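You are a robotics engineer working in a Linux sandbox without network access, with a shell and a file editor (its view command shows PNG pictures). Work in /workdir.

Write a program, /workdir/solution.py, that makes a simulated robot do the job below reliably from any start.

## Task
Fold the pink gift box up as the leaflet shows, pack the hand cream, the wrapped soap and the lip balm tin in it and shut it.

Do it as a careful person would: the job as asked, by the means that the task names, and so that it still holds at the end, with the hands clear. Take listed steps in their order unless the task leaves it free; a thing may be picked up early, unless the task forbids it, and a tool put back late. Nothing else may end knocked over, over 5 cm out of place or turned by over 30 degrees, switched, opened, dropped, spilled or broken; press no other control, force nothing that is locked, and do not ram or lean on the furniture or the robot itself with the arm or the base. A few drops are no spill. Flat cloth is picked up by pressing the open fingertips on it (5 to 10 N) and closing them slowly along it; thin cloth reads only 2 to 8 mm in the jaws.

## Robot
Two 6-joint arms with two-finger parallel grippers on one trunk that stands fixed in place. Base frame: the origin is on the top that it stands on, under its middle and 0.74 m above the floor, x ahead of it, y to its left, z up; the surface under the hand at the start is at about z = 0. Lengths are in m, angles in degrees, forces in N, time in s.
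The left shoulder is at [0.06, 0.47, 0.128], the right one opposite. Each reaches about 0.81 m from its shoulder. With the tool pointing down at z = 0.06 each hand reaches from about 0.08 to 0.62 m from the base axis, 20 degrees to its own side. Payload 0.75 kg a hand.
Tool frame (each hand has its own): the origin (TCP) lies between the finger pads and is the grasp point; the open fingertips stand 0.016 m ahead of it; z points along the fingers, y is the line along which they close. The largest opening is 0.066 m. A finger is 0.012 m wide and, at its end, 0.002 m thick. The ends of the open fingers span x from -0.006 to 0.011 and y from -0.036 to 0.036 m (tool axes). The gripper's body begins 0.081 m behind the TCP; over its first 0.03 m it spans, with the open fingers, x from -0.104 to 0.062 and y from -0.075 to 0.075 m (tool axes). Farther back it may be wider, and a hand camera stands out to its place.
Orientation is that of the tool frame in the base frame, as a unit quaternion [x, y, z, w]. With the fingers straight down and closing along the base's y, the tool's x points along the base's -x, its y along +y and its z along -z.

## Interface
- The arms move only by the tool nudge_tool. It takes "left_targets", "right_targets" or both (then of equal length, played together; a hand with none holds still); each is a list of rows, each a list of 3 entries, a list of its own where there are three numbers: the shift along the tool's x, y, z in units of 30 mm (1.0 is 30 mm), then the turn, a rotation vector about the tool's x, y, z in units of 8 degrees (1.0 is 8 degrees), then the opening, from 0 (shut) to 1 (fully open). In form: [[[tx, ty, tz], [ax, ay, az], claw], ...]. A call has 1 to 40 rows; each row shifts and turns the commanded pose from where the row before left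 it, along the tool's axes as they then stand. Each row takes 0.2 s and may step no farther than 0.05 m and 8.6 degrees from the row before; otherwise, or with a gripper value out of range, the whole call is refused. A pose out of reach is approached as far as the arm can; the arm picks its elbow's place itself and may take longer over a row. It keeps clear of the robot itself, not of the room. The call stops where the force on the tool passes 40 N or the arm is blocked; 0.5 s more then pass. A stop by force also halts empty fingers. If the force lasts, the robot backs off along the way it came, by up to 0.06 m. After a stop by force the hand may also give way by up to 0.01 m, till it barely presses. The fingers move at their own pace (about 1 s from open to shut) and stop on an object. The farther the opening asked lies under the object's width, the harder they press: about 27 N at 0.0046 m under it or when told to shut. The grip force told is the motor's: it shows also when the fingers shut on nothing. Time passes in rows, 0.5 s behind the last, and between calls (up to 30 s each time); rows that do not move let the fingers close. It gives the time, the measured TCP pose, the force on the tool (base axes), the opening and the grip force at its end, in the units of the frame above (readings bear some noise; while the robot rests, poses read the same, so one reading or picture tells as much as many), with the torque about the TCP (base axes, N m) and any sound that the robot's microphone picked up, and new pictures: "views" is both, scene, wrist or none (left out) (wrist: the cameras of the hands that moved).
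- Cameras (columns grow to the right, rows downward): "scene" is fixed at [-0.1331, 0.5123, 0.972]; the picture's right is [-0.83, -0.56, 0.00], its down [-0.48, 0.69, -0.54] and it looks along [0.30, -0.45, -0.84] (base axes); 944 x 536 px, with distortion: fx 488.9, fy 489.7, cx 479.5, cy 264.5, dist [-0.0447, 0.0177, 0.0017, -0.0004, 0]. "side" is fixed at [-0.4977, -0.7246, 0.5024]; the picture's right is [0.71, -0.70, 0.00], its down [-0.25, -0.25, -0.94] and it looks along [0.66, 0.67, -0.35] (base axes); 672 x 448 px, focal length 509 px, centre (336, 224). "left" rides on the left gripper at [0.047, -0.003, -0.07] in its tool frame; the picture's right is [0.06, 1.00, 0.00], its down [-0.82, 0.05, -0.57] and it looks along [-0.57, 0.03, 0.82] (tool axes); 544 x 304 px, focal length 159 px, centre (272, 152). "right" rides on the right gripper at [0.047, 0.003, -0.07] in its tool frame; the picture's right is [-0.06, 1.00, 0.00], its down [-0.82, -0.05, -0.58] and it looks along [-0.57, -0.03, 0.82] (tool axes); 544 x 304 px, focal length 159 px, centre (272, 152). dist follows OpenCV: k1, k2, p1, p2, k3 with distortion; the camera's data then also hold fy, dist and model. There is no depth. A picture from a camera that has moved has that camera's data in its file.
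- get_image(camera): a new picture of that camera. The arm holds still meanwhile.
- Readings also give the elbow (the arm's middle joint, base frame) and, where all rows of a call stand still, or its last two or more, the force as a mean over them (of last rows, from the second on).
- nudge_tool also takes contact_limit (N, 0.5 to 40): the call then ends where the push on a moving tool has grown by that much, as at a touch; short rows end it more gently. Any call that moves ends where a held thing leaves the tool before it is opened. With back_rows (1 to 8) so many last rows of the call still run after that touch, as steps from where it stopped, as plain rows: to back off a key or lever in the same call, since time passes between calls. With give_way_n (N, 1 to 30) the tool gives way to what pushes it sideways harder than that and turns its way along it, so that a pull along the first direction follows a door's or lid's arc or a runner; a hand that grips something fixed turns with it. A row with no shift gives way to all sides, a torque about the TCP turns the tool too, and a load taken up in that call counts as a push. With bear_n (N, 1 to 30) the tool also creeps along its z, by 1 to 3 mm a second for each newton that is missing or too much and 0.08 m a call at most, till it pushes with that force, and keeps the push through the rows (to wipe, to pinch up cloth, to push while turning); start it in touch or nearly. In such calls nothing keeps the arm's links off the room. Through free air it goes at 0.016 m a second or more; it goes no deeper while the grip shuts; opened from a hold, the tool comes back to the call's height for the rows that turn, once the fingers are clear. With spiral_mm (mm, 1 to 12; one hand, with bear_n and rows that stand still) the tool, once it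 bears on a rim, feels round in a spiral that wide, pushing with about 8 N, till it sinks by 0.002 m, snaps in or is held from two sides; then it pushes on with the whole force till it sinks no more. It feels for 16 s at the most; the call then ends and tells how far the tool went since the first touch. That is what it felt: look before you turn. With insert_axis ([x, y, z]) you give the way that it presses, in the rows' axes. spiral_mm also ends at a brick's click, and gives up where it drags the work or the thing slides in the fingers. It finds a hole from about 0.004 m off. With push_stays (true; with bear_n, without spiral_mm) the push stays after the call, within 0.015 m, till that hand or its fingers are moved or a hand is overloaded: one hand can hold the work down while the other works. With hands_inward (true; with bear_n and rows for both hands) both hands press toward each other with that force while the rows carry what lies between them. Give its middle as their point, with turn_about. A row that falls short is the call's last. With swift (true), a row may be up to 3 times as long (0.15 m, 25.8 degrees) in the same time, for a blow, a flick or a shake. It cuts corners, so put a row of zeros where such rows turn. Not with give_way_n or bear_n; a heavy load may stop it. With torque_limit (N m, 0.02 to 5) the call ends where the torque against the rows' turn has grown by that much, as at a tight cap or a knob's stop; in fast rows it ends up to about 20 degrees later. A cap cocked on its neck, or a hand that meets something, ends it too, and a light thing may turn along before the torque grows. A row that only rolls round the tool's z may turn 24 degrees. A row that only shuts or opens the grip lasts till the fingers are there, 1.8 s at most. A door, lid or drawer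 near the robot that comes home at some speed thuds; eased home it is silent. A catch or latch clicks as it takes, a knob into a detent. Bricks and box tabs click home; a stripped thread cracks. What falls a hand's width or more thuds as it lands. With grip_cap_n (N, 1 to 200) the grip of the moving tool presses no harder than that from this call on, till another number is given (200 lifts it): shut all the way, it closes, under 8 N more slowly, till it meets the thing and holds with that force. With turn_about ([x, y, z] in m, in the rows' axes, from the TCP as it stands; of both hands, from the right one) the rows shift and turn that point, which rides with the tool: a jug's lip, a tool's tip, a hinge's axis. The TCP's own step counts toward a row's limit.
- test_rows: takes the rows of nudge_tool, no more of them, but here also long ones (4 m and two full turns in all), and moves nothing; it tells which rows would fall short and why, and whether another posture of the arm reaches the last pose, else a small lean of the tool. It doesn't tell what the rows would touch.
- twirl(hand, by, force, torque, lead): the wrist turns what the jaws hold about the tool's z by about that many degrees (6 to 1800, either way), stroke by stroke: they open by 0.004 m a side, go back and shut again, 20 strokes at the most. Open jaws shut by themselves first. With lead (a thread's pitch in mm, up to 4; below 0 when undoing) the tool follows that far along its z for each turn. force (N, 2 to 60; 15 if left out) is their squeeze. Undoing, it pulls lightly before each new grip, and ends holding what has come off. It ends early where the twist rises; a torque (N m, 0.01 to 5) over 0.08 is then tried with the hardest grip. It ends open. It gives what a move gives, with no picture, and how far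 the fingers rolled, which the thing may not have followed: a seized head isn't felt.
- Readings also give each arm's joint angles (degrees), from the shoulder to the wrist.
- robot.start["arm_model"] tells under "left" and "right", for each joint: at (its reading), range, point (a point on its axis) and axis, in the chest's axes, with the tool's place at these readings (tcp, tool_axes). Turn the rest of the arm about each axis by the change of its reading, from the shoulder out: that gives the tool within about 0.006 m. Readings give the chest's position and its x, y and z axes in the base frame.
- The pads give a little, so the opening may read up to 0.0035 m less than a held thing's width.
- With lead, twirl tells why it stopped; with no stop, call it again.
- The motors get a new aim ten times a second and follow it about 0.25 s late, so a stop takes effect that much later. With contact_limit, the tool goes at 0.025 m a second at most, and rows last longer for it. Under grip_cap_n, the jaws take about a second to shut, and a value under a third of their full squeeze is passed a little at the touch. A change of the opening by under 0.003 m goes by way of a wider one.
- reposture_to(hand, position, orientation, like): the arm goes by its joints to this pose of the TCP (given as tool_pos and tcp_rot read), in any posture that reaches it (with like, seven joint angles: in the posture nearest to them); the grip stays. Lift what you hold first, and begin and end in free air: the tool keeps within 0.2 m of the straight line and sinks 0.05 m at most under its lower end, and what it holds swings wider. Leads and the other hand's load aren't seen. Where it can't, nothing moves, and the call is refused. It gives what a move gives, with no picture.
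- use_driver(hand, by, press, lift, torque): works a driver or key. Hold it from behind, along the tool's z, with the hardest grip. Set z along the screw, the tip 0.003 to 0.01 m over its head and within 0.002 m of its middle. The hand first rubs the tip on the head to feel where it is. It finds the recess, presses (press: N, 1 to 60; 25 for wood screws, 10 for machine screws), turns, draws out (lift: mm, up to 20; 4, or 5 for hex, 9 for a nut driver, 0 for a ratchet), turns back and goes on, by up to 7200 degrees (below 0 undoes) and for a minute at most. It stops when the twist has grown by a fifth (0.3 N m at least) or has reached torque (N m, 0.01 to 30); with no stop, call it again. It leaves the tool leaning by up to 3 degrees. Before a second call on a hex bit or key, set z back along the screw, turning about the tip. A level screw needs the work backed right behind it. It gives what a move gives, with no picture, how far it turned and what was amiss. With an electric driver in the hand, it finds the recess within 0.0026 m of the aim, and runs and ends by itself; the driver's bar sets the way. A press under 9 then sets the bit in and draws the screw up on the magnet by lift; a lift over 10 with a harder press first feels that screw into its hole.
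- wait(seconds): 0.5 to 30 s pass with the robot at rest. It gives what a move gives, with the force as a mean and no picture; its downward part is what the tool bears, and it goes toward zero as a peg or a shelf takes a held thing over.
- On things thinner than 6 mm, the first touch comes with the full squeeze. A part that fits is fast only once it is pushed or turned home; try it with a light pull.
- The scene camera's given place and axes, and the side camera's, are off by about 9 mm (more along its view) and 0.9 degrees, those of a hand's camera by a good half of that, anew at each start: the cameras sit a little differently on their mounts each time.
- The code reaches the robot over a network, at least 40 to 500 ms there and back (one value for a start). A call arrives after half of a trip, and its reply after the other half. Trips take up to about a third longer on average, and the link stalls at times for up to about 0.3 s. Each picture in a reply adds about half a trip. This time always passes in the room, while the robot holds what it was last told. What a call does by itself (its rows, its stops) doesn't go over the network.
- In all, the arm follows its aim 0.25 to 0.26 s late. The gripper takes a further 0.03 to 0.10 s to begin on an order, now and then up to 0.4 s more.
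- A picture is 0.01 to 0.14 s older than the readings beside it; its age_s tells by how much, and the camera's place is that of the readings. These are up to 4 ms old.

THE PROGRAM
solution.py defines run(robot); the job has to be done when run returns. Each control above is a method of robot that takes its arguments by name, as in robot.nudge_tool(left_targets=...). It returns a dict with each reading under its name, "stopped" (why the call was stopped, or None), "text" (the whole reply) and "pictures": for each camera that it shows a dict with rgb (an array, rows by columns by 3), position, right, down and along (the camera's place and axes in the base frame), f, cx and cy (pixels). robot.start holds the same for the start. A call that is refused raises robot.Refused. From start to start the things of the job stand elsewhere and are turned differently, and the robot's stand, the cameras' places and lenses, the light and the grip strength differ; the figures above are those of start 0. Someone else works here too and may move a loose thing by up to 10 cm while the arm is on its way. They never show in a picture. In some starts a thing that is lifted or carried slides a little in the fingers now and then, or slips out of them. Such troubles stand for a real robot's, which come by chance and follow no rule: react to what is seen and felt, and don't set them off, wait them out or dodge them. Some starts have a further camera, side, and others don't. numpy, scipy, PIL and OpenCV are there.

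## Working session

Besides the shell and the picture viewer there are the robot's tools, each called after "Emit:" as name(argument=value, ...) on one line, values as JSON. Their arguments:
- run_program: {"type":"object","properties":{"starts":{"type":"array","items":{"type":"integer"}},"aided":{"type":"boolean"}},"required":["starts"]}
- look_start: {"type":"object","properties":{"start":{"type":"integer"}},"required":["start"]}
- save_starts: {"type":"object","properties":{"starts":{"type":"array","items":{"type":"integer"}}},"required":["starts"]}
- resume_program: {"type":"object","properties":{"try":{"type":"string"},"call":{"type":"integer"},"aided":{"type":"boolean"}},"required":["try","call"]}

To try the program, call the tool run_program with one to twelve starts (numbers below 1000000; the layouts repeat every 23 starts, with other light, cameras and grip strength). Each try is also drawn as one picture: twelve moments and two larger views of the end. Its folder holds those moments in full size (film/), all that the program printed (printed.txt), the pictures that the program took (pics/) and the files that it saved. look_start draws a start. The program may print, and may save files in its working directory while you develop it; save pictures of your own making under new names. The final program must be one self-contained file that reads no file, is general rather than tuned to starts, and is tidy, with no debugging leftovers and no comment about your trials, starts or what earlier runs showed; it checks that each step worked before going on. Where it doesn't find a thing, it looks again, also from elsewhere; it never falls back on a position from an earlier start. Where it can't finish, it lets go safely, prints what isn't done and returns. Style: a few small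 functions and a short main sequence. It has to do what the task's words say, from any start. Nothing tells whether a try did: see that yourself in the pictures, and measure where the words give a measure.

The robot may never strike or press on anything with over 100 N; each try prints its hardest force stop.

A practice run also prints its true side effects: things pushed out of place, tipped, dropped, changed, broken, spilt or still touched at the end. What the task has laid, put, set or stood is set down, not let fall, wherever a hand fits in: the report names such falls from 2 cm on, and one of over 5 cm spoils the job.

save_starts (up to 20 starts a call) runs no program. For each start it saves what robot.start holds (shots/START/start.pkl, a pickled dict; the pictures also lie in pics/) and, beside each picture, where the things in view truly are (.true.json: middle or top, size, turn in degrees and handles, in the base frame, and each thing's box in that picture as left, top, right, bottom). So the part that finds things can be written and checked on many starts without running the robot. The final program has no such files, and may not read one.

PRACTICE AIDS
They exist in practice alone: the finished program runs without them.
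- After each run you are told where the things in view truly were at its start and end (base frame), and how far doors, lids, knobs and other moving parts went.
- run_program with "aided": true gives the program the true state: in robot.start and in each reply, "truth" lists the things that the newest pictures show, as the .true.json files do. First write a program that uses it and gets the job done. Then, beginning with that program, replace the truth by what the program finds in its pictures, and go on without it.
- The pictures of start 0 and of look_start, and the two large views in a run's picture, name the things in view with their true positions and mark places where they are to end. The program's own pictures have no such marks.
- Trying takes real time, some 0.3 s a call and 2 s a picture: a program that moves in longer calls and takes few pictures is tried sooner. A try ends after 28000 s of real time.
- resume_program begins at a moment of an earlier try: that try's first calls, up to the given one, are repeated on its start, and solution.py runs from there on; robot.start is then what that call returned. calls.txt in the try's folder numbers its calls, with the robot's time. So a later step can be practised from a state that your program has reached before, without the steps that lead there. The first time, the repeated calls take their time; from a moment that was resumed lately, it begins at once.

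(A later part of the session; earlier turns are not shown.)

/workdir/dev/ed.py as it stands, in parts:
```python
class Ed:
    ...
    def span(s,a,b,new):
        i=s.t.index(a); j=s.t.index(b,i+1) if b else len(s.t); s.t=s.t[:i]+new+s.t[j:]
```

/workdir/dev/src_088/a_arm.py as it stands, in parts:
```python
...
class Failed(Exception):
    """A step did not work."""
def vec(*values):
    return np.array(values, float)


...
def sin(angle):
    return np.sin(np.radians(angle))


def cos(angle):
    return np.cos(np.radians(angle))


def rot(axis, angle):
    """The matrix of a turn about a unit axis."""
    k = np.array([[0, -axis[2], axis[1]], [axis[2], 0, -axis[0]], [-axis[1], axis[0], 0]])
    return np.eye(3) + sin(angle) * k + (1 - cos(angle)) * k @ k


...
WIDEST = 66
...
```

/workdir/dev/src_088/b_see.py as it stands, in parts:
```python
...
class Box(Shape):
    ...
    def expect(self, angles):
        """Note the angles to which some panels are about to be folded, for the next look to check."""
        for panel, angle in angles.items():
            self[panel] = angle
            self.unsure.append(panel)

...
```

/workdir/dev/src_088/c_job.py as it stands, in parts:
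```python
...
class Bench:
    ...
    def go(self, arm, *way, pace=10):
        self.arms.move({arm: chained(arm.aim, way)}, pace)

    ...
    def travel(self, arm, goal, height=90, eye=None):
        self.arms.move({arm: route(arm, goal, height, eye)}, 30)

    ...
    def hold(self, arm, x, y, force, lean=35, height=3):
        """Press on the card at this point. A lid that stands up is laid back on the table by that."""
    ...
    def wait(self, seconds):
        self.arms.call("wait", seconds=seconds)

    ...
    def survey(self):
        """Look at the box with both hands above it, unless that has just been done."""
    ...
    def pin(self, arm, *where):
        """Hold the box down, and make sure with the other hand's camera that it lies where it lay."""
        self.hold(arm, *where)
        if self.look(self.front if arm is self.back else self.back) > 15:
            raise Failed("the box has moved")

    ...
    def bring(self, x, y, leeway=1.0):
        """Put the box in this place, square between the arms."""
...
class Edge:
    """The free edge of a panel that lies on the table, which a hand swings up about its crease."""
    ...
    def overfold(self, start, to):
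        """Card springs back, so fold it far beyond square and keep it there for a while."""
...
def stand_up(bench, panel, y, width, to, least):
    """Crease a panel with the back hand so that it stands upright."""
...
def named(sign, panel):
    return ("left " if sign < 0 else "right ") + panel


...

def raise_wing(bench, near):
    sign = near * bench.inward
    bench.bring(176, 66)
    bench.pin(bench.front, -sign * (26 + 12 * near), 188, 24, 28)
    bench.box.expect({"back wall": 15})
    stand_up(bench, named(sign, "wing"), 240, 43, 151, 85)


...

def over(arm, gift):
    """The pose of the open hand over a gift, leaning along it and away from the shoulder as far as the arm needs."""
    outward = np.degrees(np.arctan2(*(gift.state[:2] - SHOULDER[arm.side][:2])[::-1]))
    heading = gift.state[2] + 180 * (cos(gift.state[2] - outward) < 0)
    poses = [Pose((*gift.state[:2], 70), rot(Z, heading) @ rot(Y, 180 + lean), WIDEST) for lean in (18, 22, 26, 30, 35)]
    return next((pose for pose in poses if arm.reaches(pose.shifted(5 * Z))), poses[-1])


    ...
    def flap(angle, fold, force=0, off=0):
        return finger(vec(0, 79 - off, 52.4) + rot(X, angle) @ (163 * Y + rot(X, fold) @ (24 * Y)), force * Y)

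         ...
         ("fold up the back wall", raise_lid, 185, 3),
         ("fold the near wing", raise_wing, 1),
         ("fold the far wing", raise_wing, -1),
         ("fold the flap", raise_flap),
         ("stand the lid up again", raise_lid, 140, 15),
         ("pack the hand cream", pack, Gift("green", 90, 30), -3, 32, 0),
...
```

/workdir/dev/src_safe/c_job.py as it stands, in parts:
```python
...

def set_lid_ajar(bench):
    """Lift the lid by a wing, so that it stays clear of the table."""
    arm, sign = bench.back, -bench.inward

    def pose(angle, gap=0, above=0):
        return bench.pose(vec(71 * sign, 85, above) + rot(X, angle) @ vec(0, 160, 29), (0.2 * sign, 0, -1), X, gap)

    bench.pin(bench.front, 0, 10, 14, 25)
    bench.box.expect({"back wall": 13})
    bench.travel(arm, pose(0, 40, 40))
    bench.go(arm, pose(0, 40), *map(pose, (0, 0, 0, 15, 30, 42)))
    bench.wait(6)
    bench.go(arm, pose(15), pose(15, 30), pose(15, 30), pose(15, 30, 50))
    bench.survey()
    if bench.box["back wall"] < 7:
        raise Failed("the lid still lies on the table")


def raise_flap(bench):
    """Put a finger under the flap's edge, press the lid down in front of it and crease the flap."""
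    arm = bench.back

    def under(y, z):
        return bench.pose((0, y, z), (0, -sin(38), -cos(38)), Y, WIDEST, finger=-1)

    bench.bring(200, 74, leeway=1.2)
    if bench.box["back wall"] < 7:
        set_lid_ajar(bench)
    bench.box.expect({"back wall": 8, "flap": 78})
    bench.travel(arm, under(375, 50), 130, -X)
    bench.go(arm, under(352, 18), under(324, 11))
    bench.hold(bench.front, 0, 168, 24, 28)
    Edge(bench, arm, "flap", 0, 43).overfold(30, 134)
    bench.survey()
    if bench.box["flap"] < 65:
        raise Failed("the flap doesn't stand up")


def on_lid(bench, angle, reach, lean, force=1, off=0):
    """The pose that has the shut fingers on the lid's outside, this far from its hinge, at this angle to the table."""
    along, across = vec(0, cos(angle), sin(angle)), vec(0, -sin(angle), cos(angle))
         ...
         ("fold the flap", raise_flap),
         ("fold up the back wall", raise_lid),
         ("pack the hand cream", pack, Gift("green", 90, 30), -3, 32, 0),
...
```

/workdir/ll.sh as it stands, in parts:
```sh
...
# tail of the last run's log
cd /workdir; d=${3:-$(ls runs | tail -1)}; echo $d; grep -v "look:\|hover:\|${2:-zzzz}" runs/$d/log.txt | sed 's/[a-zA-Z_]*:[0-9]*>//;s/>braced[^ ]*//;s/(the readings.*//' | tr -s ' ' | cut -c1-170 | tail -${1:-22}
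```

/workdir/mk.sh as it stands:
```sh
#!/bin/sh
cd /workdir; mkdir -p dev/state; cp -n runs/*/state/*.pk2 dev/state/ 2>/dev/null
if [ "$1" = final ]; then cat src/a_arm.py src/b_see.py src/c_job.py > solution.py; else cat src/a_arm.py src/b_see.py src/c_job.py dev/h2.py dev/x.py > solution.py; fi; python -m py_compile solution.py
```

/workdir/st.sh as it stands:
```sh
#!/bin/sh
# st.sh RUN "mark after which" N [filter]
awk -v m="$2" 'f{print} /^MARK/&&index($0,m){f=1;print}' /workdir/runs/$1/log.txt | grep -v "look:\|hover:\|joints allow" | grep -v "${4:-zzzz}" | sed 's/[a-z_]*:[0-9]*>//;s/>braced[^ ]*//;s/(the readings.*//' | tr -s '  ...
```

View /workdir/t.png

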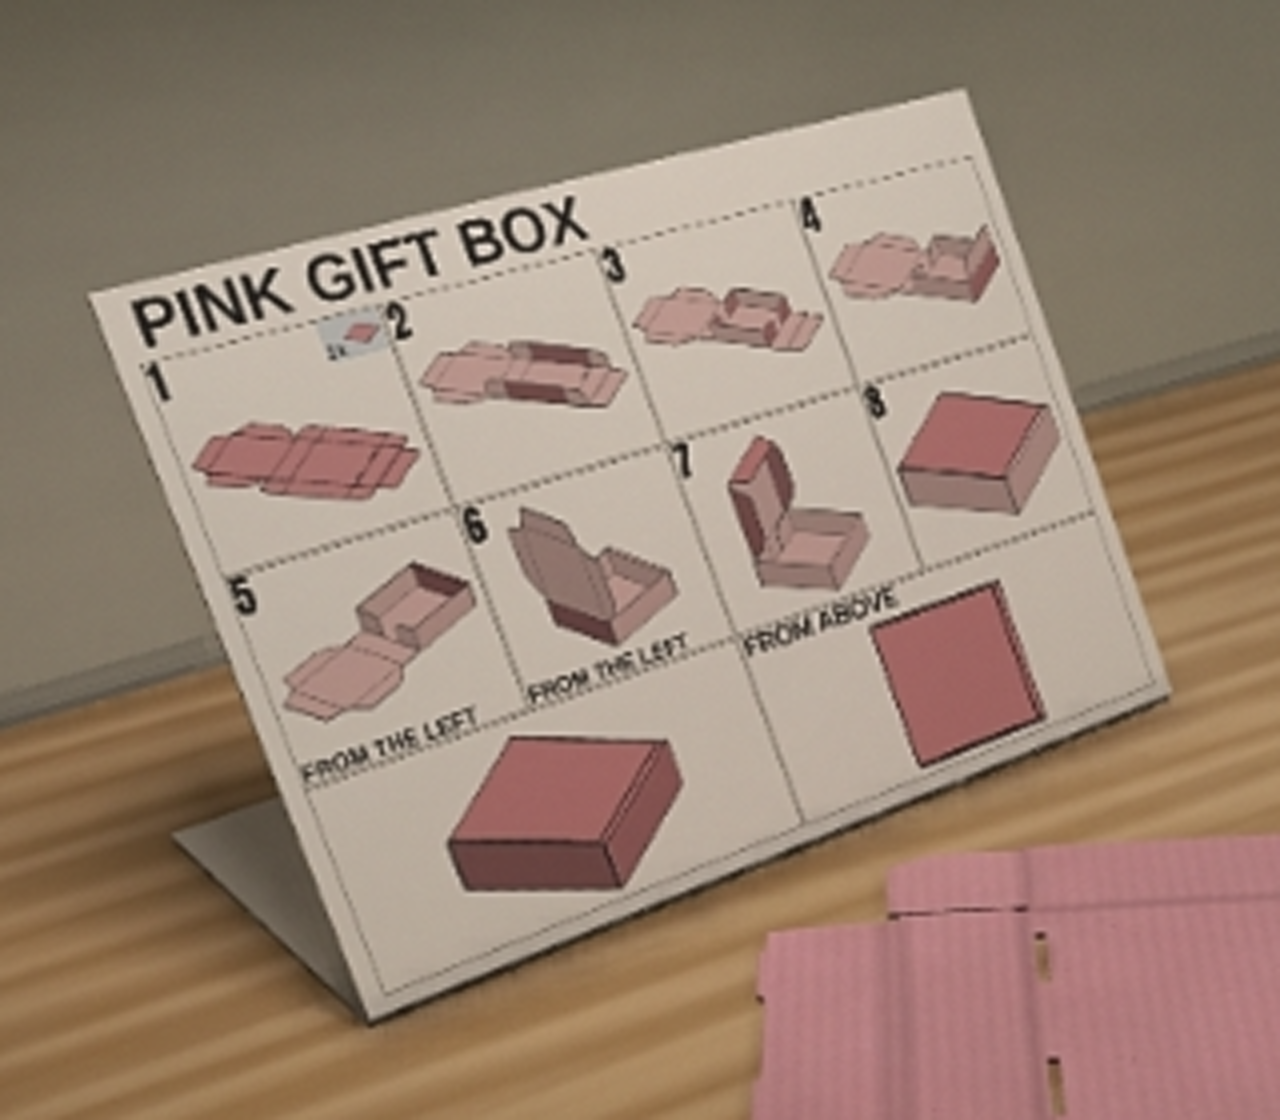

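```bash
cd /workdir && grep -v "look:\|hover:" runs/088_start100/log.txt | sed 's/[a-zA-Z_]*:[0-9]*>//;s/(the readings.*//' | tr -s ' ' | cut -c1-190 | head -34; echo; W=170 ./st.sh 087_start100 "far wing" 45
```

```text
 . 144 bring:828>survey:777>anchor:221 
 . 145 bring:828>survey:777>anchor:221 
 look 148 2 err [ 0.2 -3.6 0. ] RS 94/90
 . 149 bring:833>tow:817>seize:809>travel:714 F[ 0 -85 70] e[-1.1 0.6 0.2] w35.7 f[0 1 2] 
 . 150 bring:833>tow:817>seize:810 F[ 0 -85 30] e[-2.2 0.2 0.1] w8.5 f[-1 0 5] 
 . 151 bring:833>tow:822 F[ 0 -85 30] e[-0.5 -0.1 0.2] w8.5 f[ 0 3 -1] box[199, 76, 2, -180, 0]
 . 152 bring:833>tow:823>release:813 F[ 0 -85 80] e[-2.3 -0.7 -0. ] w29.9 f[ 0 -1 -1] 
 . 154 bring:828>survey:777>anchor:221 
 . 155 bring:828>survey:777>anchor:221 
 look 158 2 err [ 0.5 -2.8 0.5] RS 94/90
 . 159 seize:809>travel:714 F[ 0 -85 70] e[0.1 0. 0.9] w35.7 f[0 2 1] 
 . 160 seize:810 F[ 0 -85 30] e[-0.2 -0.8 -1.1] w8.4 f[-1 1 6] 
 . 161 raise_lid:1110 F[ 0 -92 30] e[ 0.5 -0.2 -0.6] w8.4 f[-1 3 -1] box[199, 79, 23, -180, 13]
 . 162 travel:714 B[ 0 366 20] e[-0. 0.3 0.3] w0.0 f[0 0 2] 
 . 163 raise_lid:1112 B[ 0 321 18] e[-0.3 0.6 -0.1] w0.0 f[2 2 0] 
 . 164 release:813 F[ 0 -85 80] e[ 0.9 -0.8 -0.8] w30.2 f[-1 -1 -2] L=4 box[198, 87, 27, -179, 2]
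 . 165 hold:732>travel:714 F[ 0 -35 25] e[1. 0. 0.4] w0.1 f[0 1 1] BW=3 box[198, 91, 4, -179, 2]
 . 166 hold:734 F[ 0 -35 5] e[0. 0. 2.1] w0.1 f[-3 3 22] BW=5 box[198, 91, 1, -179, 0]
 . 167 raise_lid:1117 B[ 0 96 192] e[ 0.4 -0.2 -0.2] w0.0 f[2 3 0] F=2 L=62
 . 168 raise_lid:1117 B[ 0 56 189] e[-0.3 1.1 -2.4] w0.0 f[1 4 0] L=68
 . 169 raise_lid:1118 
 . 170 raise_lid:1119 B[ 0 281 133] e[ 0.2 -0.1 0.9] w0.0 f[-2 -2 0] BW=16 L=32
 . 173 survey:777>anchor:221 
 . 174 survey:777>anchor:221 
 look 177 2 err [ 1.3 -7.6 0.1] BW 41/16 L 0/32 RS 94/90
MARK fold up the back wall call 177 t 437.8 real 160
 . 178 bring:833>tow:817>seize:809>travel:714 F[ 0 -85 70] e[ 0.3 -0.9 -1. ] w35.5 f[0 1 2] 
 . 179 bring:833>tow:817>seize:810 F[ 0 -85 30] e[-0.4 -0.8 -1.6] w8.2 f[-2 -1 4] box[198, 86, 2, -179, 0]
 . 180 bring:833>tow:822 F[ 0 -85 30] e[ 0.8 0.1 -1.4] w8.2 f[ 0 -2 2] box[175, 68, 2, -179, 0]
 . 181 bring:833>tow:823>release:813 F[ 0 -85 80] e[ 1.8 -0. -0.3] w30.2 f[-1 0 -2] 
 . 184 bring:828>survey:777>anchor:221 
 . 185 bring:828>survey:777>anchor:221 
 look 188 2 err [ 1.9 -6.5 -1. ] BW 41/16 L 0/31 RS 94/90
 . 189 pin:783>hold:732>travel:714 F[-38 146 87] e[-0.9 -0.8 0.3] w0.1 f[0 0 1] 

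MARK fold the far wing call 197 t 485.0 real 691
 . 198 bring:819>tow:804>travel:714 F[ 0 -85 70] e[-1.7 1. 0.1] w36.2 f[-1 0 2] 
 . 199 bring:819>tow:809 F[ 0 -85 80] e[-1. -1. 0.1] w30.1 f[ 0 -1 -1] box[193, 76, 2, 180, 0]
 . 201 bring:814>survey:772>anchor:221 
 . 202 bring:814>survey:772>anchor:221 
 look 205 2 err [ 0.5 -3.5 -0.1] RS 94/90
 . 206 set_lid_ajar:1066>pin:778>hold:728>travel:714 F[ 0 10 25] e[-0.8 -0.6 -0.9] w0.1 f[0 2 1] 
 . 207 set_lid_ajar:1066>pin:778>hold:729 F[ 0 10 5] e[-1. -0.1 2.6] w0.1 f[-2 4 16] 
 look 209 1 err [ 1.4 -4.2 -0.3] RS 94/90
 . 210 set_lid_ajar:1068>travel:714 B[-71 245 69] e[-0.6 -0.9 0.4] w39.9 f[0 0 2] 
 . 211 set_lid_ajar:1069 B[-71 184 129] e[-1.2 5.2 -4.1] w2.8 f[ 0 7 -3] BW=41 LW=99 L=-2
 . 212 set_lid_ajar:1070 
 . 213 set_lid_ajar:1071 B[-71 232 119] e[-0.5 0.6 0.3] w30.2 f[ 0 0 -2] BW=14 LW=95
 . 215 set_lid_ajar:1072>survey:772>anchor:221 
 . 216 set_lid_ajar:1072>survey:772>anchor:221 
 look 219 2 err [ 0.1 -3.1 0.3] BW 13/14 RS 94/90
 . 220 travel:714 B[ 0 349 70] e[1.1 1.6 0.8] w65.5 f[0 1 2] 
 . 221 raise_flap:1089 B[ 0 298 31] e[ 1.4 1.5 -2.3] w65.5 f[1 2 0] 
 . 222 hold:728>travel:714 F[ 0 168 25] e[ 0.8 -0.1 -0. ] w0.0 f[0 0 1] 
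 . 223 hold:729 F[ 0 168 5] e[ 1.1 -0.4 4.8] w0.0 f[-4 13 25] F=15 L=4 box[192, 75, 21, 179, 13]
 . 224 overfold:920 B[ 0 268 37] e[-0.7 -1.2 -0.2] w29.6 f[1 2 4] F=134 L=0
 . 225 overfold:922 box[192, 77, 21, 179, 13]
 . 226 overfold:923 B[ 0 289 90] e[ 0.6 0.6 -0.4] w54.7 f[ 0 1 -3] F=80
 . 228 survey:772>anchor:221 
 . 229 survey:772>anchor:221 
 look 232 2 err [ 0.1 -3.2 0.2] BW 13/14 F 78/80 RS 94/90
MARK fold the flap call 232 t 575.0 real 852
 . 233 pin:778>hold:728>travel:714 F[ 0 -35 25] e[ 1.5 -0.8 1.1] w0.1 f[0 1 1] 
 . 234 pin:778>hold:729 F[ 0 -35 5] e[ 0.6 -0.5 2.2] w0.1 f[-2 9 20] 
 look 236 1 err [ 1.1 -4.9 0.2] RS 94/90
 . 237 travel:714 B[ 0 317 13] e[ 0.3 -0.2 0.6] w0.0 f[-1 0 1] L=-1
 . 238 raise_lid:1115 B[ 0 88 192] e[ 0.1 1.4 -1.9] w0.0 f[ 1 4 -2] BW=82 L=10
 . 239 raise_lid:1115 B[ 0 56 189] e[-0.6 1.6 -2.1] w0.0 f[2 4 0] BW=90
 . 240 raise_lid:1116 L=12 box[192, 82, 2, 179, 0]
 . 241 raise_lid:1117 B[ 0 244 107] e[-0.1 -0. -0.7] w0.0 f[-2 -3 0] L=0
 . 244 survey:772>anchor:221 
 . 245 survey:772>anchor:221 
 look 248 2 err [ 0.9 -0.8 0.4] BW 40/41 RS 94/90
MARK fold up the back wall call 248 t 623.1 real 954
 . 249 bring:819>tow:804>travel:714 F[ 0 -85 70] e[-0.9 -0.6 0.2] w36.0 f[0 1 1] 
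 . 250 bring:819>tow:809 F[ 0 -85 49] e[0.2 0.8 0.9] w29.8 f[-1 -1 -2] box[180, -8, 2, 180, 0]
 . 251 bring:819>tow:809 F[ 0 -85 80] e[0.5 0.1 0.5] w29.8 f[ 0 0 -2] 
 . 254 bring:814>survey:772>anchor:221 
 . 255 bring:814>survey:772>anchor:221 
 look 258 2 err [ 1.9 -1.9 -0.1] RS 94/90
```

```bash
cd /workdir && grep -h "raise_lid" runs/087_start*/log.txt | grep -o "BW=8[0-9] L=[0-9]*\|L=[0-9]* BW=8[0-9]" | sort | uniq -c; cp dev/src_safe/* src/ && PYTHONPATH=. python - <<'E'
from dev.ed import Ed
with Ed('src/c_job.py') as e:
    e.span("def raise_wing(","def over(",'''def set_lid_ajar(bench):
    """Tip the tray back by a side while the back wall is held down, so that the lid then stays clear of the table."""
    arm = bench.front

    def pose(angle, gap=0, above=0):
        return bench.pose(vec(81.5 * bench.inward, 85, above) + rot(X, -angle) @ vec(0, -135, 32), -Z, X, gap)

    bench.pin(bench.back, 0, 108, 24)
    bench.box.expect({"back wall": 13})
    bench.travel(arm, pose(0, 40, 40))
    bench.go(arm, pose(0, 40), *map(pose, (0, 0, 0, 15, 30, 43)))
    bench.wait(6)
    bench.go(arm, pose(15), pose(15, 30), pose(15, 30), pose(15, 30, 50))
    bench.survey()
    if bench.box["back wall"] < 7:
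        raise Failed("the lid still lies on the table")


def on_lid(bench, angle, reach, lean, force=1, off=0):
    """The pose that has the shut fingers on the lid's outside, this far from its hinge, at this angle to the table."""
    along, across = vec(0, cos(angle), sin(angle)), vec(0, -sin(angle), cos(angle))
    hinge = vec(0, 85, 1.5) + rot(X, min(angle, 90)) @ (50.9 * Y)
    return bench.pose(hinge + reach * along - (3 + off) * across, (0, -sin(lean), -cos(lean)), X, 0, force * across)


def raise_lid(bench, reach, seconds):
    """Fold the back wall up with the lid, pushing this far from the lid's hinge."""
    def pose(angle):
        return on_lid(bench, angle, reach, 45, off=np.interp(angle, (8, 40), (13, 0)))

    bench.bring(200, 74, leeway=2)
    if bench.box["back wall"] < 7:
        set_lid_ajar(bench)
    bench.pin(bench.front, 0, -35, 16, 23)
    bench.box.expect({"back wall": 48})
    bench.travel(bench.back, on_lid(bench, 8, reach + 40, 45, 0, 18))
    bench.go(bench.back, *map(pose, (8, 25, 40, 55, 70, 80, 90, 103)))
    bench.wait(seconds)
    bench.go(bench.back, *map(pose, (90, 75, 60, 45, 35)))
    bench.survey()
    if bench.box["back wall"] < 30:
        raise Failed("the lid doesn't stay up")


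def lay_lid_back(bench):
    """Press the lid back on the table, against which its wings and flap are to be creased."""
    def pose(angle):
        return bench.pose(85 * Y + rot(X, angle) @ vec(0, 190, 5), (0, -sin(15), -cos(15)), X, 0, -2 * Z)

    bench.survey()
    bench.pin(bench.front, 0, -35, 16, 23)
    way = [pose(angle) for angle in np.linspace(bench.box["back wall"] + 12, 0, 5)]
    bench.box.expect({"back wall": 13})
    bench.travel(bench.back, way[0], 220)
    bench.go(bench.back, *way)
    bench.wait(6)
    bench.survey()
    if bench.box["back wall"] > 22:
        raise Failed("the lid springs up")


def raise_wing(bench, near):
    sign = near * bench.inward
    bench.bring(176, 66)
    bench.pin(bench.front, -sign * (26 + 12 * near), 188, 24, 28)
    stand_up(bench, named(sign, "wing"), 240, 43, 151, 85)


def raise_flap(bench):
    """Put a finger under the flap's edge, press the lid down in front of it and crease the flap."""
    arm = bench.back

    def under(y, z):
        return bench.pose((0, y, z), (0, -sin(38), -cos(38)), Y, WIDEST, finger=-1)

    bench.bring(200, 74, leeway=1.2)
    if bench.box["back wall"] < 7:
        set_lid_ajar(bench)
    bench.box.expect({"back wall": 8, "flap": 78})
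    bench.travel(arm, under(375, 50), 130, -X)
    bench.go(arm, under(352, 18), under(324, 11))
    bench.hold(bench.front, 0, 168, 24, 28)
    Edge(bench, arm, "flap", 0, 43).overfold(30, 134)
    bench.survey()
    if bench.box["flap"] < 65:
        raise Failed("the flap doesn't stand up")


''')
    e.sub('''         ("fold the near wing"''','''         ("fold up the back wall", raise_lid, 183, 1),
         ("lay the lid back", lay_lid_back),
         ("fold the near wing"''')
    e.sub('''("fold up the back wall", raise_lid),''','''("stand the lid up again", raise_lid, 140, 15),''')
E
cat dry2.py; grep MARK runs/087_start100/log.txt; ls runs/087_start100/state
```

```text
      1 BW=82 L=10
# dry run of solution.py on an ideal robot: dry.py START | dry.py TAG
import sys,pickle,json,runpy,os,copy,numpy as np,shutil
from scipy.spatial.transform import Rotation as Ro
a=sys.argv[1]; SEEN=set()
from scipy.spatial import cKDTree
import inspect
def boxp(*r): return np.stack(np.meshgrid(*[np.linspace(a,b,int((b-a)/14)+2) for a,b in r]),-1).reshape(-1,3)
BODY=np.vstack([boxp((-40,25),(-75,75),(-111,-81)),boxp((-104,0),(-23,23),(-135,-85)),boxp((25,62),(-13,13),(-100,-62)),boxp((-30,30),(-30,30),(-225,-111))])
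def hand(p,Q,c):
    f=[(x*(5+d*0.33)+2.5,sg*(c*33+t*(2+d*0.42)),16-d) for d in (0,15,30,45,60) for x in (-1,1) for sg in (-1,1) for t in (0,1)]
    return p*1000+Q.apply(np.vstack([BODY,f]))
def clear(H):
    P=np.vstack(H); pole=np.hypot(P[:,0]+0.36*np.maximum(P[:,2]-45,0),P[:,1])-np.where(P[:,2]<28,47,np.where(P[:,2]<75,32,20))
    return dict(hands=cKDTree(H[0]).query(H[1])[0].min(),pole=pole.min(),leaflet=np.where((abs(P[:,1]+10)<275)&(P[:,2]<270),(330+0.73*P[:,2]-P[:,0])*0.8,99).min(),table=min(h[:len(BODY),2].min() for h in H))
class R:
    class Refused(Exception): pass
    def __init__(s): s.start=st; s.r=dict(st); s.r['text']=''; s.r['stopped']=None; s.n=0
    def out(s):
        s.n+=1
        for t in s.r['truth']:
            if 'now' in t: t['now']=20
        return dict(s.r)
    def put(s,c,yaw):
        for t in s.r['truth']:
            if t['name'].endswith('inside'): t['top']=list(c/1000); t['yaw']=yaw
    def get_image(s,**k): return s.out()
    def wait(s,**k): return s.out()
    def reposture_to(s,hand,position,orientation,like): s.r[hand+'_tool_pos']=position; s.r[hand+'_tcp_rot']=orientation; return s.out()
    def nudge_tool(s,**k):
        S={h:[np.array(s.r[h+'_tool_pos']),Ro.from_quat(s.r[h+'_tcp_rot']),s.r[h+'_grip_width']/0.066] for h in ('left','right')}; low={}
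        for i in range(max(len(k.get(h+'_targets',[])) for h in S)):
            for h,(p,Q,c) in S.items():
                if h+'_targets' in k: d,w,c=k[h+'_targets'][i]; S[h]=[p+Q.apply(d)*0.03,Q*Ro.from_rotvec(np.radians(w)*8),c]
            H=[hand(*v) for v in S.values()]
            for n,v in clear(H).items():
                if n=='hands' and v<low.get(n,999): pt=H[1][cKDTree(H[0]).query(H[1])[0].argmin()]; info=[Q.inv().apply(pt-p*1000).round() for p,Q,c in S.values()]
                low[n]=min(low.get(n,999),v)
        for h,(p,Q,c) in S.items(): s.r[h+'_tool_pos']=list(p); s.r[h+'_tcp_rot']=list(Q.as_quat()); s.r[h+'_grip_width']=c*0.066
        bad={n:round(v) for n,v in low.items() if (n=='pole' and v<25 if CMD else v<(20 if n=='hands' else 5))}
        where='>'.join(f'{f.function}:{f.lineno}' for f in inspect.stack()[::-1] if 'c_job' in f.filename and f.function not in('f','play','move','go','run','attempt'))
        if bad and where not in SEEN: SEEN.add(where); print('NEAR',bad,where,*(info if 'hands' in bad else []))
        s.r['time']+=0.5+0.2*max(len(k.get(h+'_targets',[])) for h in ('left','right')); return s.out()

import cv2
st=pickle.load(open(f'shots/{a}/start.pkl','rb')); T={t['name']:t for t in json.load(open(f'shots/{a}/pics/000_scene.true.json'))['things']}; st['truth']=[]
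for c in ('left','right','side'):
    if os.path.exists(f'shots/{a}/pics/000_{c}.true.json'): T.update({t['name']:t for t in json.load(open(f'shots/{a}/pics/000_{c}.true.json'))['things']})
G={}
for f in ('a_arm','b_see','c_job'): exec(compile(open(f'/workdir/src/{f}.py').read(),f'/workdir/src/{f}.py','exec'),G)
CMD='cmd' in sys.argv; G['STIFFNESS']*=1 if CMD else 1000; G['Arm'].settle=lambda s:0; B=[]; I=G['Bench'].__init__; G['Bench'].__init__=lambda s,r:(I(s,r),B.append(s))[0]
pose=lambda t:[t['centre'][0]*1000,t['centre'][1]*1000,t['yaw']]
fing={h:np.median([cv2.imread(f).max(2) for f in __import__('glob').glob(f'runs/062_start5/pics/*{h}.png')],0)<48 for h in ('left','right')}
GIFTS=dict(zip(('hand cream','wrapped soap','lip balm tin'),[x[2] for x in G['STEPS'] if x[0].startswith('pack')])); GS={k:np.r_[pose(T[k]),9] if k in T else np.r_[pose(T['gift goods board']),9] for k in GIFTS}; HELD=[]
_n=R.nudge_tool
def nudge(s,**k):
    o=_n(s,**k); h=B[0].front.side; Q=Ro.from_quat(o[h+'_tcp_rot']); p=np.array(o[h+'_tool_pos'])*1000+Q.apply([3,0,16])
    if h+'_targets' in k:
        if k[h+'_targets'][-1][2]>0.1: HELD.clear()
        elif not HELD: HELD.extend(n for n in GS if np.linalg.norm(p-GS[n][[0,1,3]])<15)
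    for n in HELD: x=Q.apply([1,0,0]); GS[n]=np.r_[p[:2],np.degrees(np.arctan2(x[1],x[0])),3]; o[h+'_grip_width']=s.r[h+'_grip_width']=GIFTS[n].width/1000
    return o
R.nudge_tool=nudge
def get_image(s,camera):
    p=dict(st['pictures'][camera]); b=B[0]
    if camera!='scene':
        fr=lambda r:G['frame'](Ro.from_quat(r[camera+'_tcp_rot']).as_matrix(),np.array(r[camera+'_tool_pos'])*1000)
        m=fr(s.r)@np.linalg.inv(fr(st))@G['camera_pose'](p); p.update(right=m[:3,0],down=m[:3,1],along=m[:3,2],position=m[:3,3]/1000)
    v=G['View'](p); box=G['Box'](0,0); box.state[:3]=pose(T['pink gift box'])
    if b.scene_pose is not None: box=b.box
    im=np.zeros_like(p['rgb']); im[:]=(160,125,85); im[cv2.morphologyEx(box.draw(v,box.state),cv2.MORPH_CLOSE,np.ones((3,3)))>0]=(185,125,130)
    for k,g in GIFTS.items():
        im[g.draw(v,GS[k])>0]={'green':(60,100,70),'purple':(110,90,140),'gold':(150,115,40)}[g.colour]
    if camera!='scene': im[fing[camera]]=35
    p['rgb']=im; return {'pictures':{camera:p},'text':'taken'}
R.get_image=get_image; r=R(); r.r['text']='click'
if len(sys.argv)>2: G['Bench'].look=lambda s,*a,**k:s.box.unsure.clear() or 0
A=G['attempt']
def attempt(b,name,step,*x):
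    if CMD and b.scene_pose is not None: b.arms.left.offsets=np.r_[3.5,0,0,0,0,0]; b.arms.right.offsets=np.r_[-3.5,0,0,0,0,0]
    try: step(b,*x)
    except G['Failed'] as e:
        import traceback; print('FAILED',name,e,'>'.join(f'{f.name}:{f.lineno}' for f in traceback.extract_tb(e.__traceback__) if 'c_job' in f.filename)); b.back_off()
    return True
G['attempt']=attempt
try: G['run'](r); print('dry ok',r.n,'calls',round(r.r['time']),'s')
except Exception:
    import traceback; print(''.join(traceback.format_exc().splitlines(True)[-12:]).replace('~','').replace('^','')); sys.exit(1)
MARK find the box call 22 t 24.0 real 59
MARK fold up the far side call 57 t 100.7 real 187
MARK fold up the near side call 86 t 169.2 real 284
MARK turn in the back ears call 104 t 229.7 real 373
MARK turn in the front ears call 122 t 290.6 real 439
MARK lock the front wall call 142 t 356.7 real 519
MARK fold the near wing call 177 t 434.4 real 623
MARK fold the far wing call 197 t 485.0 real 691
MARK fold the flap call 232 t 575.0 real 852
MARK fold up the back wall call 248 t 623.1 real 954
MARK pack the hand cream call 285 t 682.9 real 1049
MARK pack the soap call 312 t 721.1 real 1116
MARK pack the lip balm call 339 t 757.0 real 1178
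MARK shut the box call 359 t 842.2 real 1332
MARK take the hands away call 360 t 847.5 real 1338
100.7_0.1804.pk2
169.2_0.1788.pk2
229.7_0.1794.pk2
24.0_0.2001.pk2
290.6_0.1797.pk2
356.7_0.2049.pk2
434.4_0.1784.pk2
485.0_0.1789.pk2
575.0_0.1784.pk2
623.1_0.1783.pk2
682.9_0.1787.pk2
721.1_0.1795.pk2
757.0_0.1789.pk2
842.2_0.1793.pk2
847.5_0.3180.pk2
```

```bash
cd /workdir && grep -h "raise_lid:1115" runs/087_start*/log.txt | sed 's/.*\] //' | tr '\n' '|'; echo; python dry2.py 8 fast | cut -c1-170; python dry2.py 3 fast | cut -c1-170; echo "LAST=12; STATE='356.7_0.2049.pk2'" > dev/x.py; ./mk.sh
```

```text
BW=82 L=10|BW=90|L=11||L=11||L=11||L=11||L=11||L=11|L=12|L=11|L=12|L=11||L=11||L=11||L=11||
NEAR {'hands': 19} raise_side:316>stand_up:296><genexpr>:296>pry:266>braced:74>together:69 [-105.   42. -109.] [ -40.   75. -111.]
NEAR {'hands': 19} raise_side:316>stand_up:296><genexpr>:296>pry:268>braced:74>together:69 [-105.   42. -109.] [ -40.   75. -111.]
FAILED fold up the far side the fingers slip off the left side raise_side:316>stand_up:297
FAILED fold up the near side the fingers slip off the right side raise_side:316>stand_up:297
NEAR {'hands': 8} raise_lid:450>set_lid_ajar:425>pin:142>hold:92>travel:78 [-105.   18.  -92.] [-104.   -0. -123.]
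FAILED fold the near wing the fingers slip off the right wing raise_wing:483>stand_up:297
NEAR {'hands': 19} raise_wing:482>pin:142>hold:92>travel:78 [-122.   -5.  -83.] [-104.   23.  -85.]
NEAR {'hands': 17} raise_wing:483>stand_up:296><genexpr>:296>pry:266>braced:74>together:69 [-107.   39.  -84.] [ -14.   75. -101.]
NEAR {'hands': 17} raise_wing:483>stand_up:296><genexpr>:296>pry:268>braced:74>together:69 [-107.   40.  -84.] [ -14.   75. -101.]
FAILED fold the far wing the fingers slip off the left wing raise_wing:483>stand_up:297
The box is folded, packed and shut.
dry ok 332 calls 719 s
FAILED fold up the far side the fingers slip off the left side raise_side:316>stand_up:297
FAILED fold up the near side the fingers slip off the right side raise_side:316>stand_up:297
NEAR {'hands': 6} raise_lid:450>set_lid_ajar:425>pin:142>hold:92>travel:78 [-106.   -2.  -92.] [-104.   23. -122.]
FAILED fold the near wing the fingers slip off the right wing raise_wing:483>stand_up:297
NEAR {'hands': 19} raise_wing:482>pin:142>hold:92>travel:78 [-123.   -2.  -83.] [-104.   23.  -85.]
NEAR {'hands': 20} raise_wing:483>stand_up:296><genexpr>:296>pry:266>braced:74>together:69 [-105.   43. -100.] [ -27.   75. -111.]
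NEAR {'hands': 20} raise_wing:483>stand_up:296><genexpr>:296>pry:268>braced:74>together:69 [-105.   43. -100.] [ -27.   75. -111.]
FAILED fold the far wing the fingers slip off the left wing raise_wing:483>stand_up:297
The box is folded, packed and shut.
dry ok 332 calls 719 s
```

```bash
cd /workdir && PYTHONPATH=. python - <<'E'
from dev.ed import Ed
with Ed('src/c_job.py') as e:
    e.sub('''    bench.pin(bench.back, 0, 108, 24)
    bench.box.expect({"back wall": 13})
    bench.travel(arm, pose(0, 40, 40))
''','''    bench.travel(arm, pose(0, 40, 40))
    bench.hold(bench.back, 0, 108, 24)
    bench.box.expect({"back wall": 13})
''')
E
python dry2.py 8 fast | cut -c1-170 | grep -v "raise_side\|raise_wing"; python dry2.py 3 fast | cut -c1-170| grep -v "raise_side\|raise_wing"; ./mk.sh
```

```text
The box is folded, packed and shut.
dry ok 332 calls 719 s
The box is folded, packed and shut.
dry ok 332 calls 719 s
```

Emit:
resume_program(try="087_start100", call=142, aided=true)

```text
start 100: the program ran to its end; ended at 1117 s after 386 calls; force stops 0; side effects: none; picture: runs/090_start100/film.png
truly, at the start (base frame, m): pink gift box middle [0.159, -0.063, 0.002], turned -169.0 degrees; hand cream middle [0.231, 0.315, 0.019], turned -74.0 degrees; pink gift box inside top [0.159, -0.064, 0.003], turned -169.0 degrees; wrapped soap middle [0.161, 0.295, 0.019], turned -74.0 degrees; lip balm tin middle [0.088, 0.274, 0.019], turned -74.0 degrees; pink gift box lid flap middle [0.22, -0.379, 0.002], turned to 0.0 degrees (shut 90.0, open 0.0); gift goods board middle [0.159, 0.294, 0.005], turned -74.0 degrees; pink gift box left lid wing middle [0.296, -0.263, 0.002], turned to 0.0 degrees (shut 90.0, open 0.0); pink gift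 box lid middle [0.2, -0.278, 0.002], turned to 0.0 degrees (shut 90.0, open 0.0); pink gift box right lid wing middle [0.106, -0.3, 0.002], turned to 0.0 degrees (shut 90.0, open 0.0); pink gift box left back ear middle [0.285, -0.152, 0.002], turned to 0.0 degrees (shut 90.0, open 0.0); pink gift box left front ear middle [0.243, 0.068, 0.002], turned to -0.0 degrees (shut 90.0, open 0.0); pink gift box back wall middle [0.18, -0.173, 0.002], turned to -0.0 degrees (shut 90.0, open 0.0); pink gift box inner wall middle [0.127, 0.104, 0.002], turned to -0.0 degrees (shut 90.0, open 0.0); pink gift box wall top middle [0.133, 0.076, 0.002], turned to -0.0 degrees (shut 90.0, open 0.0); gift box leaflet middle [0.505, 0.035, 0.133], turned -94.0 degrees
truly, at the end (base frame, m): pink gift box middle [0.196, 0.071, 0.002], turned -178.0 degrees; hand cream middle [0.231, 0.315, 0.019], turned -74.0 degrees; pink gift box inside top [0.196, 0.07, 0.003], turned -178.0 degrees; wrapped soap middle [0.161, 0.295, 0.019], turned -74.0 degrees; lip balm tin middle [0.088, 0.274, 0.019], turned -74.0 degrees; pink gift box wall top middle [0.194, 0.155, 0.053], turned to 90.6 degrees (shut 90.0, open 0.0); pink gift box right side middle [0.114, 0.069, 0.027], turned to 89.2 degrees (shut 90.0, open 0.0); pink gift box inner wall middle [0.194, 0.151, 0.027], turned to 88.6 degrees (shut 90.0, open 0.0); pink gift box front wall middle [0.194, 0.158, 0.027], turned to 89.4 degrees (shut 90.0, open 0.0); pink gift box lid flap middle [0.205, -0.25, 0.018], turned to 0.9 degrees (shut 90.0, open 0.0); pink gift box left side middle [0.278, 0.074, 0.027], turned to 89.7 degrees (shut 90.0, open 0.0); pink gift box right back ear middle [0.145, -0.013, 0.027], turned to 90.3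 degrees (shut 90.0, open 0.0); pink gift box left back ear middle [0.251, -0.011, 0.027], turned to 89.3 degrees (shut 90.0, open 0.0); pink gift box right lid wing middle [0.126, -0.152, 0.031], turned to 94.0 degrees (shut 90.0, open 0.0); pink gift box back wall middle [0.199, -0.041, 0.004], turned to 4.8 degrees (shut 90.0, open 0.0); pink gift box lid middle [0.202, -0.147, 0.011], turned to -1.3 degrees (shut 90.0, open 0.0)
truly, parts that move: pink gift box lid flap turns from 90 (shut) to 0 (open) degrees: 0 at the start, 0 to 2.3 on the way, 0.9 at the end; pink gift box left lid wing turns from 90 (shut) to 0 (open) degrees: 0 at the start, 0 to 159.7 on the way, 94.9 at the end; pink gift box lid turns from 90 (shut) to 0 (open) degrees: 0 at the start, -2.2 to 12.6 on the way, -1.3 at the end; pink gift box right lid wing turns from 90 (shut) to 0 (open) degrees: 0 at the start, 0 to 157.9 on the way, 94 at the end; pink gift box left back ear turns from 90 (shut) to 0 (open) degrees: 0 at the start, 0 to 90.1 on the way, 89.3 at the end; pink gift box left front ear turns from 90 (shut) to 0 (open) degrees: -0 at the start, -0 to -0 on the way, -0 at the end; pink gift box back wall turns from 90 (shut) to 0 (open) degrees: -0 at the start, -0 to 90.5 on the way, 4.8 at the end; pink gift box inner wall turns from 90 (shut) to 0 (open) degrees: -0 at the start, -0 to 97.7 on the way, 88.6 at the end
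Trying to fold the flap: the lid still lies on the table
Trying to fold the flap: the lid still lies on the table
Trying to fold the flap: the lid still lies on the table
Trying to fold the flap: the lid still lies on the table
Trying to fold the flap: the lid still lies on the table
Trying to fold the flap: the lid still lies on the table
Trying to fold the flap: the lid still lies on the table
Trying to fold the flap: the lid still lies on the table
Trying to fold the flap: the lid still lies on the table
Trying to fold the flap: the lid still lies on the table
```

```bash
cd /workdir && grep -v "look:\|hover:\|anchor" runs/090_start100/log.txt | sed 's/[a-zA-Z_]*:[0-9]*>//;s/>braced[^ ]*//;s/(the readings.*//' | tr -s ' ' | cut -c1-170 | head -82 | grep -v "tow:"
```

```text
 look 148 2 err [ 0.1 -3.1 -0.1] RS 94/90
 look 157 2 err [ 0.3 -3.5 0.1] RS 94/90
 . 158 set_lid_ajar:1061>travel:714 F[ 81 -50 72] e[ 0.2 -1.2 0.1] w39.7 f[0 1 1] 
 . 159 set_lid_ajar:1062>hold:728>travel:714 B[ 0 108 26] e[ 0.9 -0.3 2.3] w0.3 f[0 0 2] 
 . 160 set_lid_ajar:1062>hold:729 B[ 0 108 6] e[ 0.6 -0.4 2.2] w0.3 f[-4 -9 21] 
 . 161 set_lid_ajar:1064 F[ 82 8 115] e[-0.9 -8. -6.3] w1.7 f[ 1 -11 -4] BW=39 box[199, 52, 56, -180, 39]
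 . 162 set_lid_ajar:1065 
 . 163 set_lid_ajar:1066 F[ 82 -37 116] e[-1.4 -0.7 -1. ] w30.0 f[-1 0 -2] BW=12 box[198, 68, 19, -179, 12]
 look 169 2 err [-0.8 -3.9 0.3] BW 12/13 RS 94/89
 . 170 pin:778>hold:728>travel:714 F[ 0 -35 25] e[ 0.1 -0.4 1.3] w0.0 f[-1 0 1] 
 . 171 pin:778>hold:729 F[ 0 -35 5] e[ 0.1 -0.6 2.3] w0.0 f[-2 5 18] 
 look 173 1 err [ 0.6 -4.5 0.1] RS 94/89
 . 174 travel:714 B[ 0 359 19] e[-1.6 0.7 0.9] w0.0 f[0 0 1] 
 . 175 raise_lid:1090 B[ 0 152 225] e[ 0. -0. -0.8] w0.0 f[ 2 3 -2] BW=65 F=2 L=12
 . 176 raise_lid:1090 B[ 0 47 231] e[ 1. 0.8 -1.1] w0.0 f[ 1 4 -1] BW=90
 . 177 raise_lid:1091 
 . 178 raise_lid:1092 B[ 0 279 132] e[ 0. -0.7 1. ] w0.0 f[-2 -2 0] BW=38 L=0
 look 185 2 err [ 0.8 -1.9 0.3] BW 35/35 RS 94/89
MARK fold up the back wall call 185 t 452.9 real 98
 . 186 pin:778>hold:728>travel:714 F[ 0 -35 25] e[-0.3 -0.2 0.3] w0.0 f[0 1 1] 
 . 187 pin:778>hold:729 F[ 0 -35 5] e[-0.3 0.1 2.4] w0.0 f[-2 7 20] 
 look 189 1 err [ 2.4 -1.3 0.1] RS 94/89
 . 190 travel:714 B[ 0 212 141] e[ 0.8 0.4 -0.7] w0.0 f[0 0 1] 
 . 191 lay_lid_back:1108 B[ 0 275 5] e[0.5 0.5 1. ] w0.0 f[ 1 2 11] L=-2
 . 192 lay_lid_back:1109 L=-0 box[197, 73, 2, -179, 0]
 look 198 2 err [-0.4 -3.8 0.2] BW 0/0 RS 94/89
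MARK lay the lid back call 198 t 479.1 real 128
 look 206 2 err [ 0.4 -3.2 0.8] RS 94/89
 . 207 pin:778>hold:728>travel:714 F[-38 188 25] e[ 0.5 -0.2 0.8] w0.0 f[1 1 0] 
 . 208 pin:778>hold:729 F[-38 188 5] e[ 0.6 -1.1 2.8] w0.0 f[-3 13 23] box[180, 71, 3, -180, 1]
 look 210 1 err [ 1.8 -4.9 0.6] RS 94/89
 . 211 stand_up:932><genexpr>:932>pry:898>travel:714 B[130 240 21] e[-0.5 2.1 -1.6] w0.0 f[0 0 1] 
 . 212 stand_up:932><genexpr>:932>pry:899 B[129 240 1] e[-1.5 1.5 1.3] w0.0 f[ 0 8 25] 
 . 213 stand_up:932><genexpr>:932>pry:901 F[-37 188 5] e[ 1.1 -3.5 3. ] w0.0 f[-11 2 25] B[121 240 2] e[0.5 1.5 0.3] w0.0 f[18 4 0] box[178, 73, 4, -179, 1]
 . 214 stand_up:932><genexpr>:932>pry:902 F[-37 188 5] e[ 0.8 -3.8 2.9] w0.0 f[-11 5 26] B[109 240 33] e[-0.7 2. -0.4] w0.0 f[12 1 1] RW=45
 . 215 stand_up:932><genexpr>:932>pry:904 F[-37 188 5] e[ 0.9 -3.7 3. ] w0.0 f[ 1 -1 17] B[130 240 27] e[-0.8 -0.4 -0.2] w0.0 f[-1 -1 1] RW=18
 . 216 stand_up:934>reach_behind:916>travel:714 B[ 98 240 39] e[ 0.1 0.1 -0.1] w65.6 f[ 0 3 -1] 
 . 217 stand_up:934>reach_behind:917 B[ 96 240 14] e[ 0.8 -0.7 0.1] w65.6 f[ 0 -1 2] 
 . 218 stand_up:935>overfold:922 B[ 40 240 29] e[-0.7 -0.4 -0.9] w29.3 f[ 1 -4 6] RW=154
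 . 219 stand_up:935>overfold:924 RW=158
 . 220 stand_up:935>overfold:925 B[ 67 240 90] e[0.8 0.9 0.4] w54.6 f[ 0 1 -2] RW=94
 look 226 2 err [ 0.6 -4.4 0.9] RS 94/89 RW 96/94
MARK fold the near wing call 226 t 547.0 real 197
 . 227 pin:778>hold:728>travel:714 F[ 14 188 25] e[ 0.3 -0.6 0.4] w0.0 f[-1 1 1] 
 . 228 pin:778>hold:729 F[ 14 188 5] e[ 0.8 -1.6 3.2] w0.0 f[-4 13 23] box[177, 73, 4, -179, 1]
 look 230 1 err [ 2.1 -5.1 0.6] RS 94/89
 . 231 stand_up:932><genexpr>:932>pry:898>travel:714 B[-130 240 21] e[-0.3 -0.3 1.5] w0.1 f[ 0 -1 2] 
 . 232 stand_up:932><genexpr>:932>pry:899 B[-129 240 1] e[-0.2 0.8 2. ] w0.1 f[ 5 5 20] 
 . 233 stand_up:932><genexpr>:932>pry:901 F[ 15 187 5] e[ 2.3 -2.1 3.1] w0.0 f[ 9 4 22] B[-121 240 3] e[1.1 3.5 0.1] w0.1 f[-14 3 -2] 
 . 234 stand_up:932><genexpr>:932>pry:902 F[ 15 187 5] e[ 3. -2.5 3.1] w0.0 f[ 8 3 21] B[-109 240 34] e[ 4. 4.4 -0.6] w0.1 f[-12 -1 4] LW=45 box[180, 74, 4, 180, 1]
 . 235 stand_up:932><genexpr>:932>pry:904 F[ 15 187 5] e[ 3.1 -2.6 3.2] w0.0 f[-1 12 23] B[-130 240 28] e[ 1.1 1.8 -0.6] w0.1 f[2 2 1] LW=18
 . 236 stand_up:934>reach_behind:916>travel:714 B[-98 240 39] e[-1.2 0.7 -0.6] w65.8 f[ 3 2 -1] 
 . 237 stand_up:934>reach_behind:917 B[-96 240 14] e[-1.5 0.9 0.4] w65.8 f[-1 1 5] 
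 . 238 stand_up:935>overfold:922 B[-40 240 29] e[ 0.5 -0.9 -0.9] w29.5 f[-4 -2 5] LW=152
 . 239 stand_up:935>overfold:924 LW=160
 . 240 stand_up:935>overfold:925 B[-67 240 90] e[-0.7 1.2 1.1] w54.6 f[ 1 0 -1] LW=95
 look 246 2 err [ 0. -3.9 -0. ] LW 95/95 RS 94/89
MARK fold the far wing call 246 t 596.6 real 259
 look 254 2 err [ 0.2 -3.5 0. ] RS 94/89
 . 255 set_lid_ajar:1061>travel:714 F[ 81 -50 72] e[-0. -0.2 0.8] w40.5 f[-1 0 1] 
 . 256 set_lid_ajar:1062>hold:728>travel:714 B[ 0 108 26] e[-0. 0.4 0.1] w0.1 f[ 0 -1 0] 
 . 257 set_lid_ajar:1062>hold:729 B[ 0 108 6] e[-0.1 0.1 2.2] w0.1 f[-4 -5 22] box[194, 76, 4, 179, 2]
 . 258 set_lid_ajar:1064 F[ 81 8 115] e[ 1.6 -12.3 -12.4] w2.1 f[ 3 -17 -6] BW=37 IW=96 WT=84 box[190, 56, 53, -179, 37]
 . 259 set_lid_ajar:1065 IW=94 WT=85
 . 260 set_lid_ajar:1066 F[ 81 -37 116] e[-1.4 -0.6 0.4] w30.2 f[ 1 -1 -1] BW=7 box[188, 72, 11, -178, 7]
 look 266 2 err [ 0.8 -3.7 0.3] BW 4/5 RS 94/89
!! Trying to fold the flap: the lid still lies on the table
 . 267 back_off:829 F[ 8 -15 170] e[-1.3 0.6 -1.3] w65.8 f[ 1 -1 -1] 
 . 268 back_off:830 F[ 8 -15 170] e[-1.4 0.6 -1.2] w65.8 f[ 0 -2 -1] 
 . 270 back_off:829 B[ 23 365 170] e[-0.3 -0.4 2.4] w66.2 f[ 0 0 -1] 
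 . 271 back_off:830 B[ 23 365 170] e[-0.3 -0.4 2.5] w66.2 f[-1 -1 -1] 
 look 278 2 err [ 0.6 -3.4 0.2] RS 94/89
 look 286 2 err [-0.3 -4.1 0.9] RS 94/89
```

```bash
cd /workdir && PYTHONPATH=. python - <<'E'
from dev.ed import Ed
with Ed('src/c_job.py') as e:
    e.span("def lay_lid_back(","def over(",'''def raise_flap(bench):
    """Lead the lid down with the flap between the open jaws, press it on the table and crease the flap."""
    arm = bench.back

    def pose(angle, reach=194):
        return bench.pose(85 * Y + rot(X, angle) @ (reach * Y), (0, -sin(38), -cos(38)), Y, WIDEST, finger=1)

    bench.bring(200, 74, leeway=1.2)
    if bench.box["back wall"] < 7:
        set_lid_ajar(bench)
    bench.pin(bench.front, 0, -35, 16, 23)
    start = max(bench.box["back wall"] + 5, 16)
    bench.box.expect({"back wall": 15, "flap": 78})
    bench.travel(arm, pose(start, 285), 170, -X)
    bench.go(arm, *map(pose, np.linspace(start, 15.5, 4)))
    bench.hold(bench.front, 0, 168, 24, 28)
    Edge(bench, arm, "flap", 0, 43).overfold(30, 134)
    bench.survey()
    if bench.box["flap"] < 65:
        raise Failed("the flap doesn't stand up")


def raise_wing(bench, near):
    sign = near * bench.inward
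    bench.bring(176, 66)
    bench.box.expect({"back wall": bench.box["back wall"]})
    bench.hold(bench.front, -sign * (26 + 12 * near), 188, 24, 28)
    stand_up(bench, named(sign, "wing"), 240, 43, 151, 85)


''')
    e.sub('''         ("lay the lid back", lay_lid_back),
''','''         ("fold the flap", raise_flap),
''')
    e.sub('''         ("fold the flap", raise_flap),
         ("stand''','''         ("stand''')
E
python dry2.py 8 fast | cut -c1-170 | grep -v "raise_side\|pry:"; python dry2.py 3 fast | cut -c1-170| grep -v "raise_side\|pry:"; ls runs/090_start100/state;  echo "LAST=11; STATE='$(ls runs/090_start100/state | grep ^452)'" > dev/x.py; ./mk.sh
```

```text
FAILED fold the near wing the fingers slip off the right wing raise_wing:489>stand_up:297
NEAR {'hands': 19} raise_wing:488>hold:92>travel:78 [-122.   -5.  -83.] [-104.   23.  -85.]
FAILED fold the far wing the fingers slip off the left wing raise_wing:489>stand_up:297
The box is folded, packed and shut.
dry ok 326 calls 712 s
FAILED fold the near wing the fingers slip off the right wing raise_wing:489>stand_up:297
NEAR {'hands': 19} raise_wing:488>hold:92>travel:78 [-123.   -2.  -83.] [-104.   23.  -85.]
FAILED fold the far wing the fingers slip off the left wing raise_wing:489>stand_up:297
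The box is folded, packed and shut.
dry ok 326 calls 713 s
452.9_0.1783.pk2
479.1_0.1780.pk2
547.0_0.1793.pk2
596.6_0.1809.pk2
```

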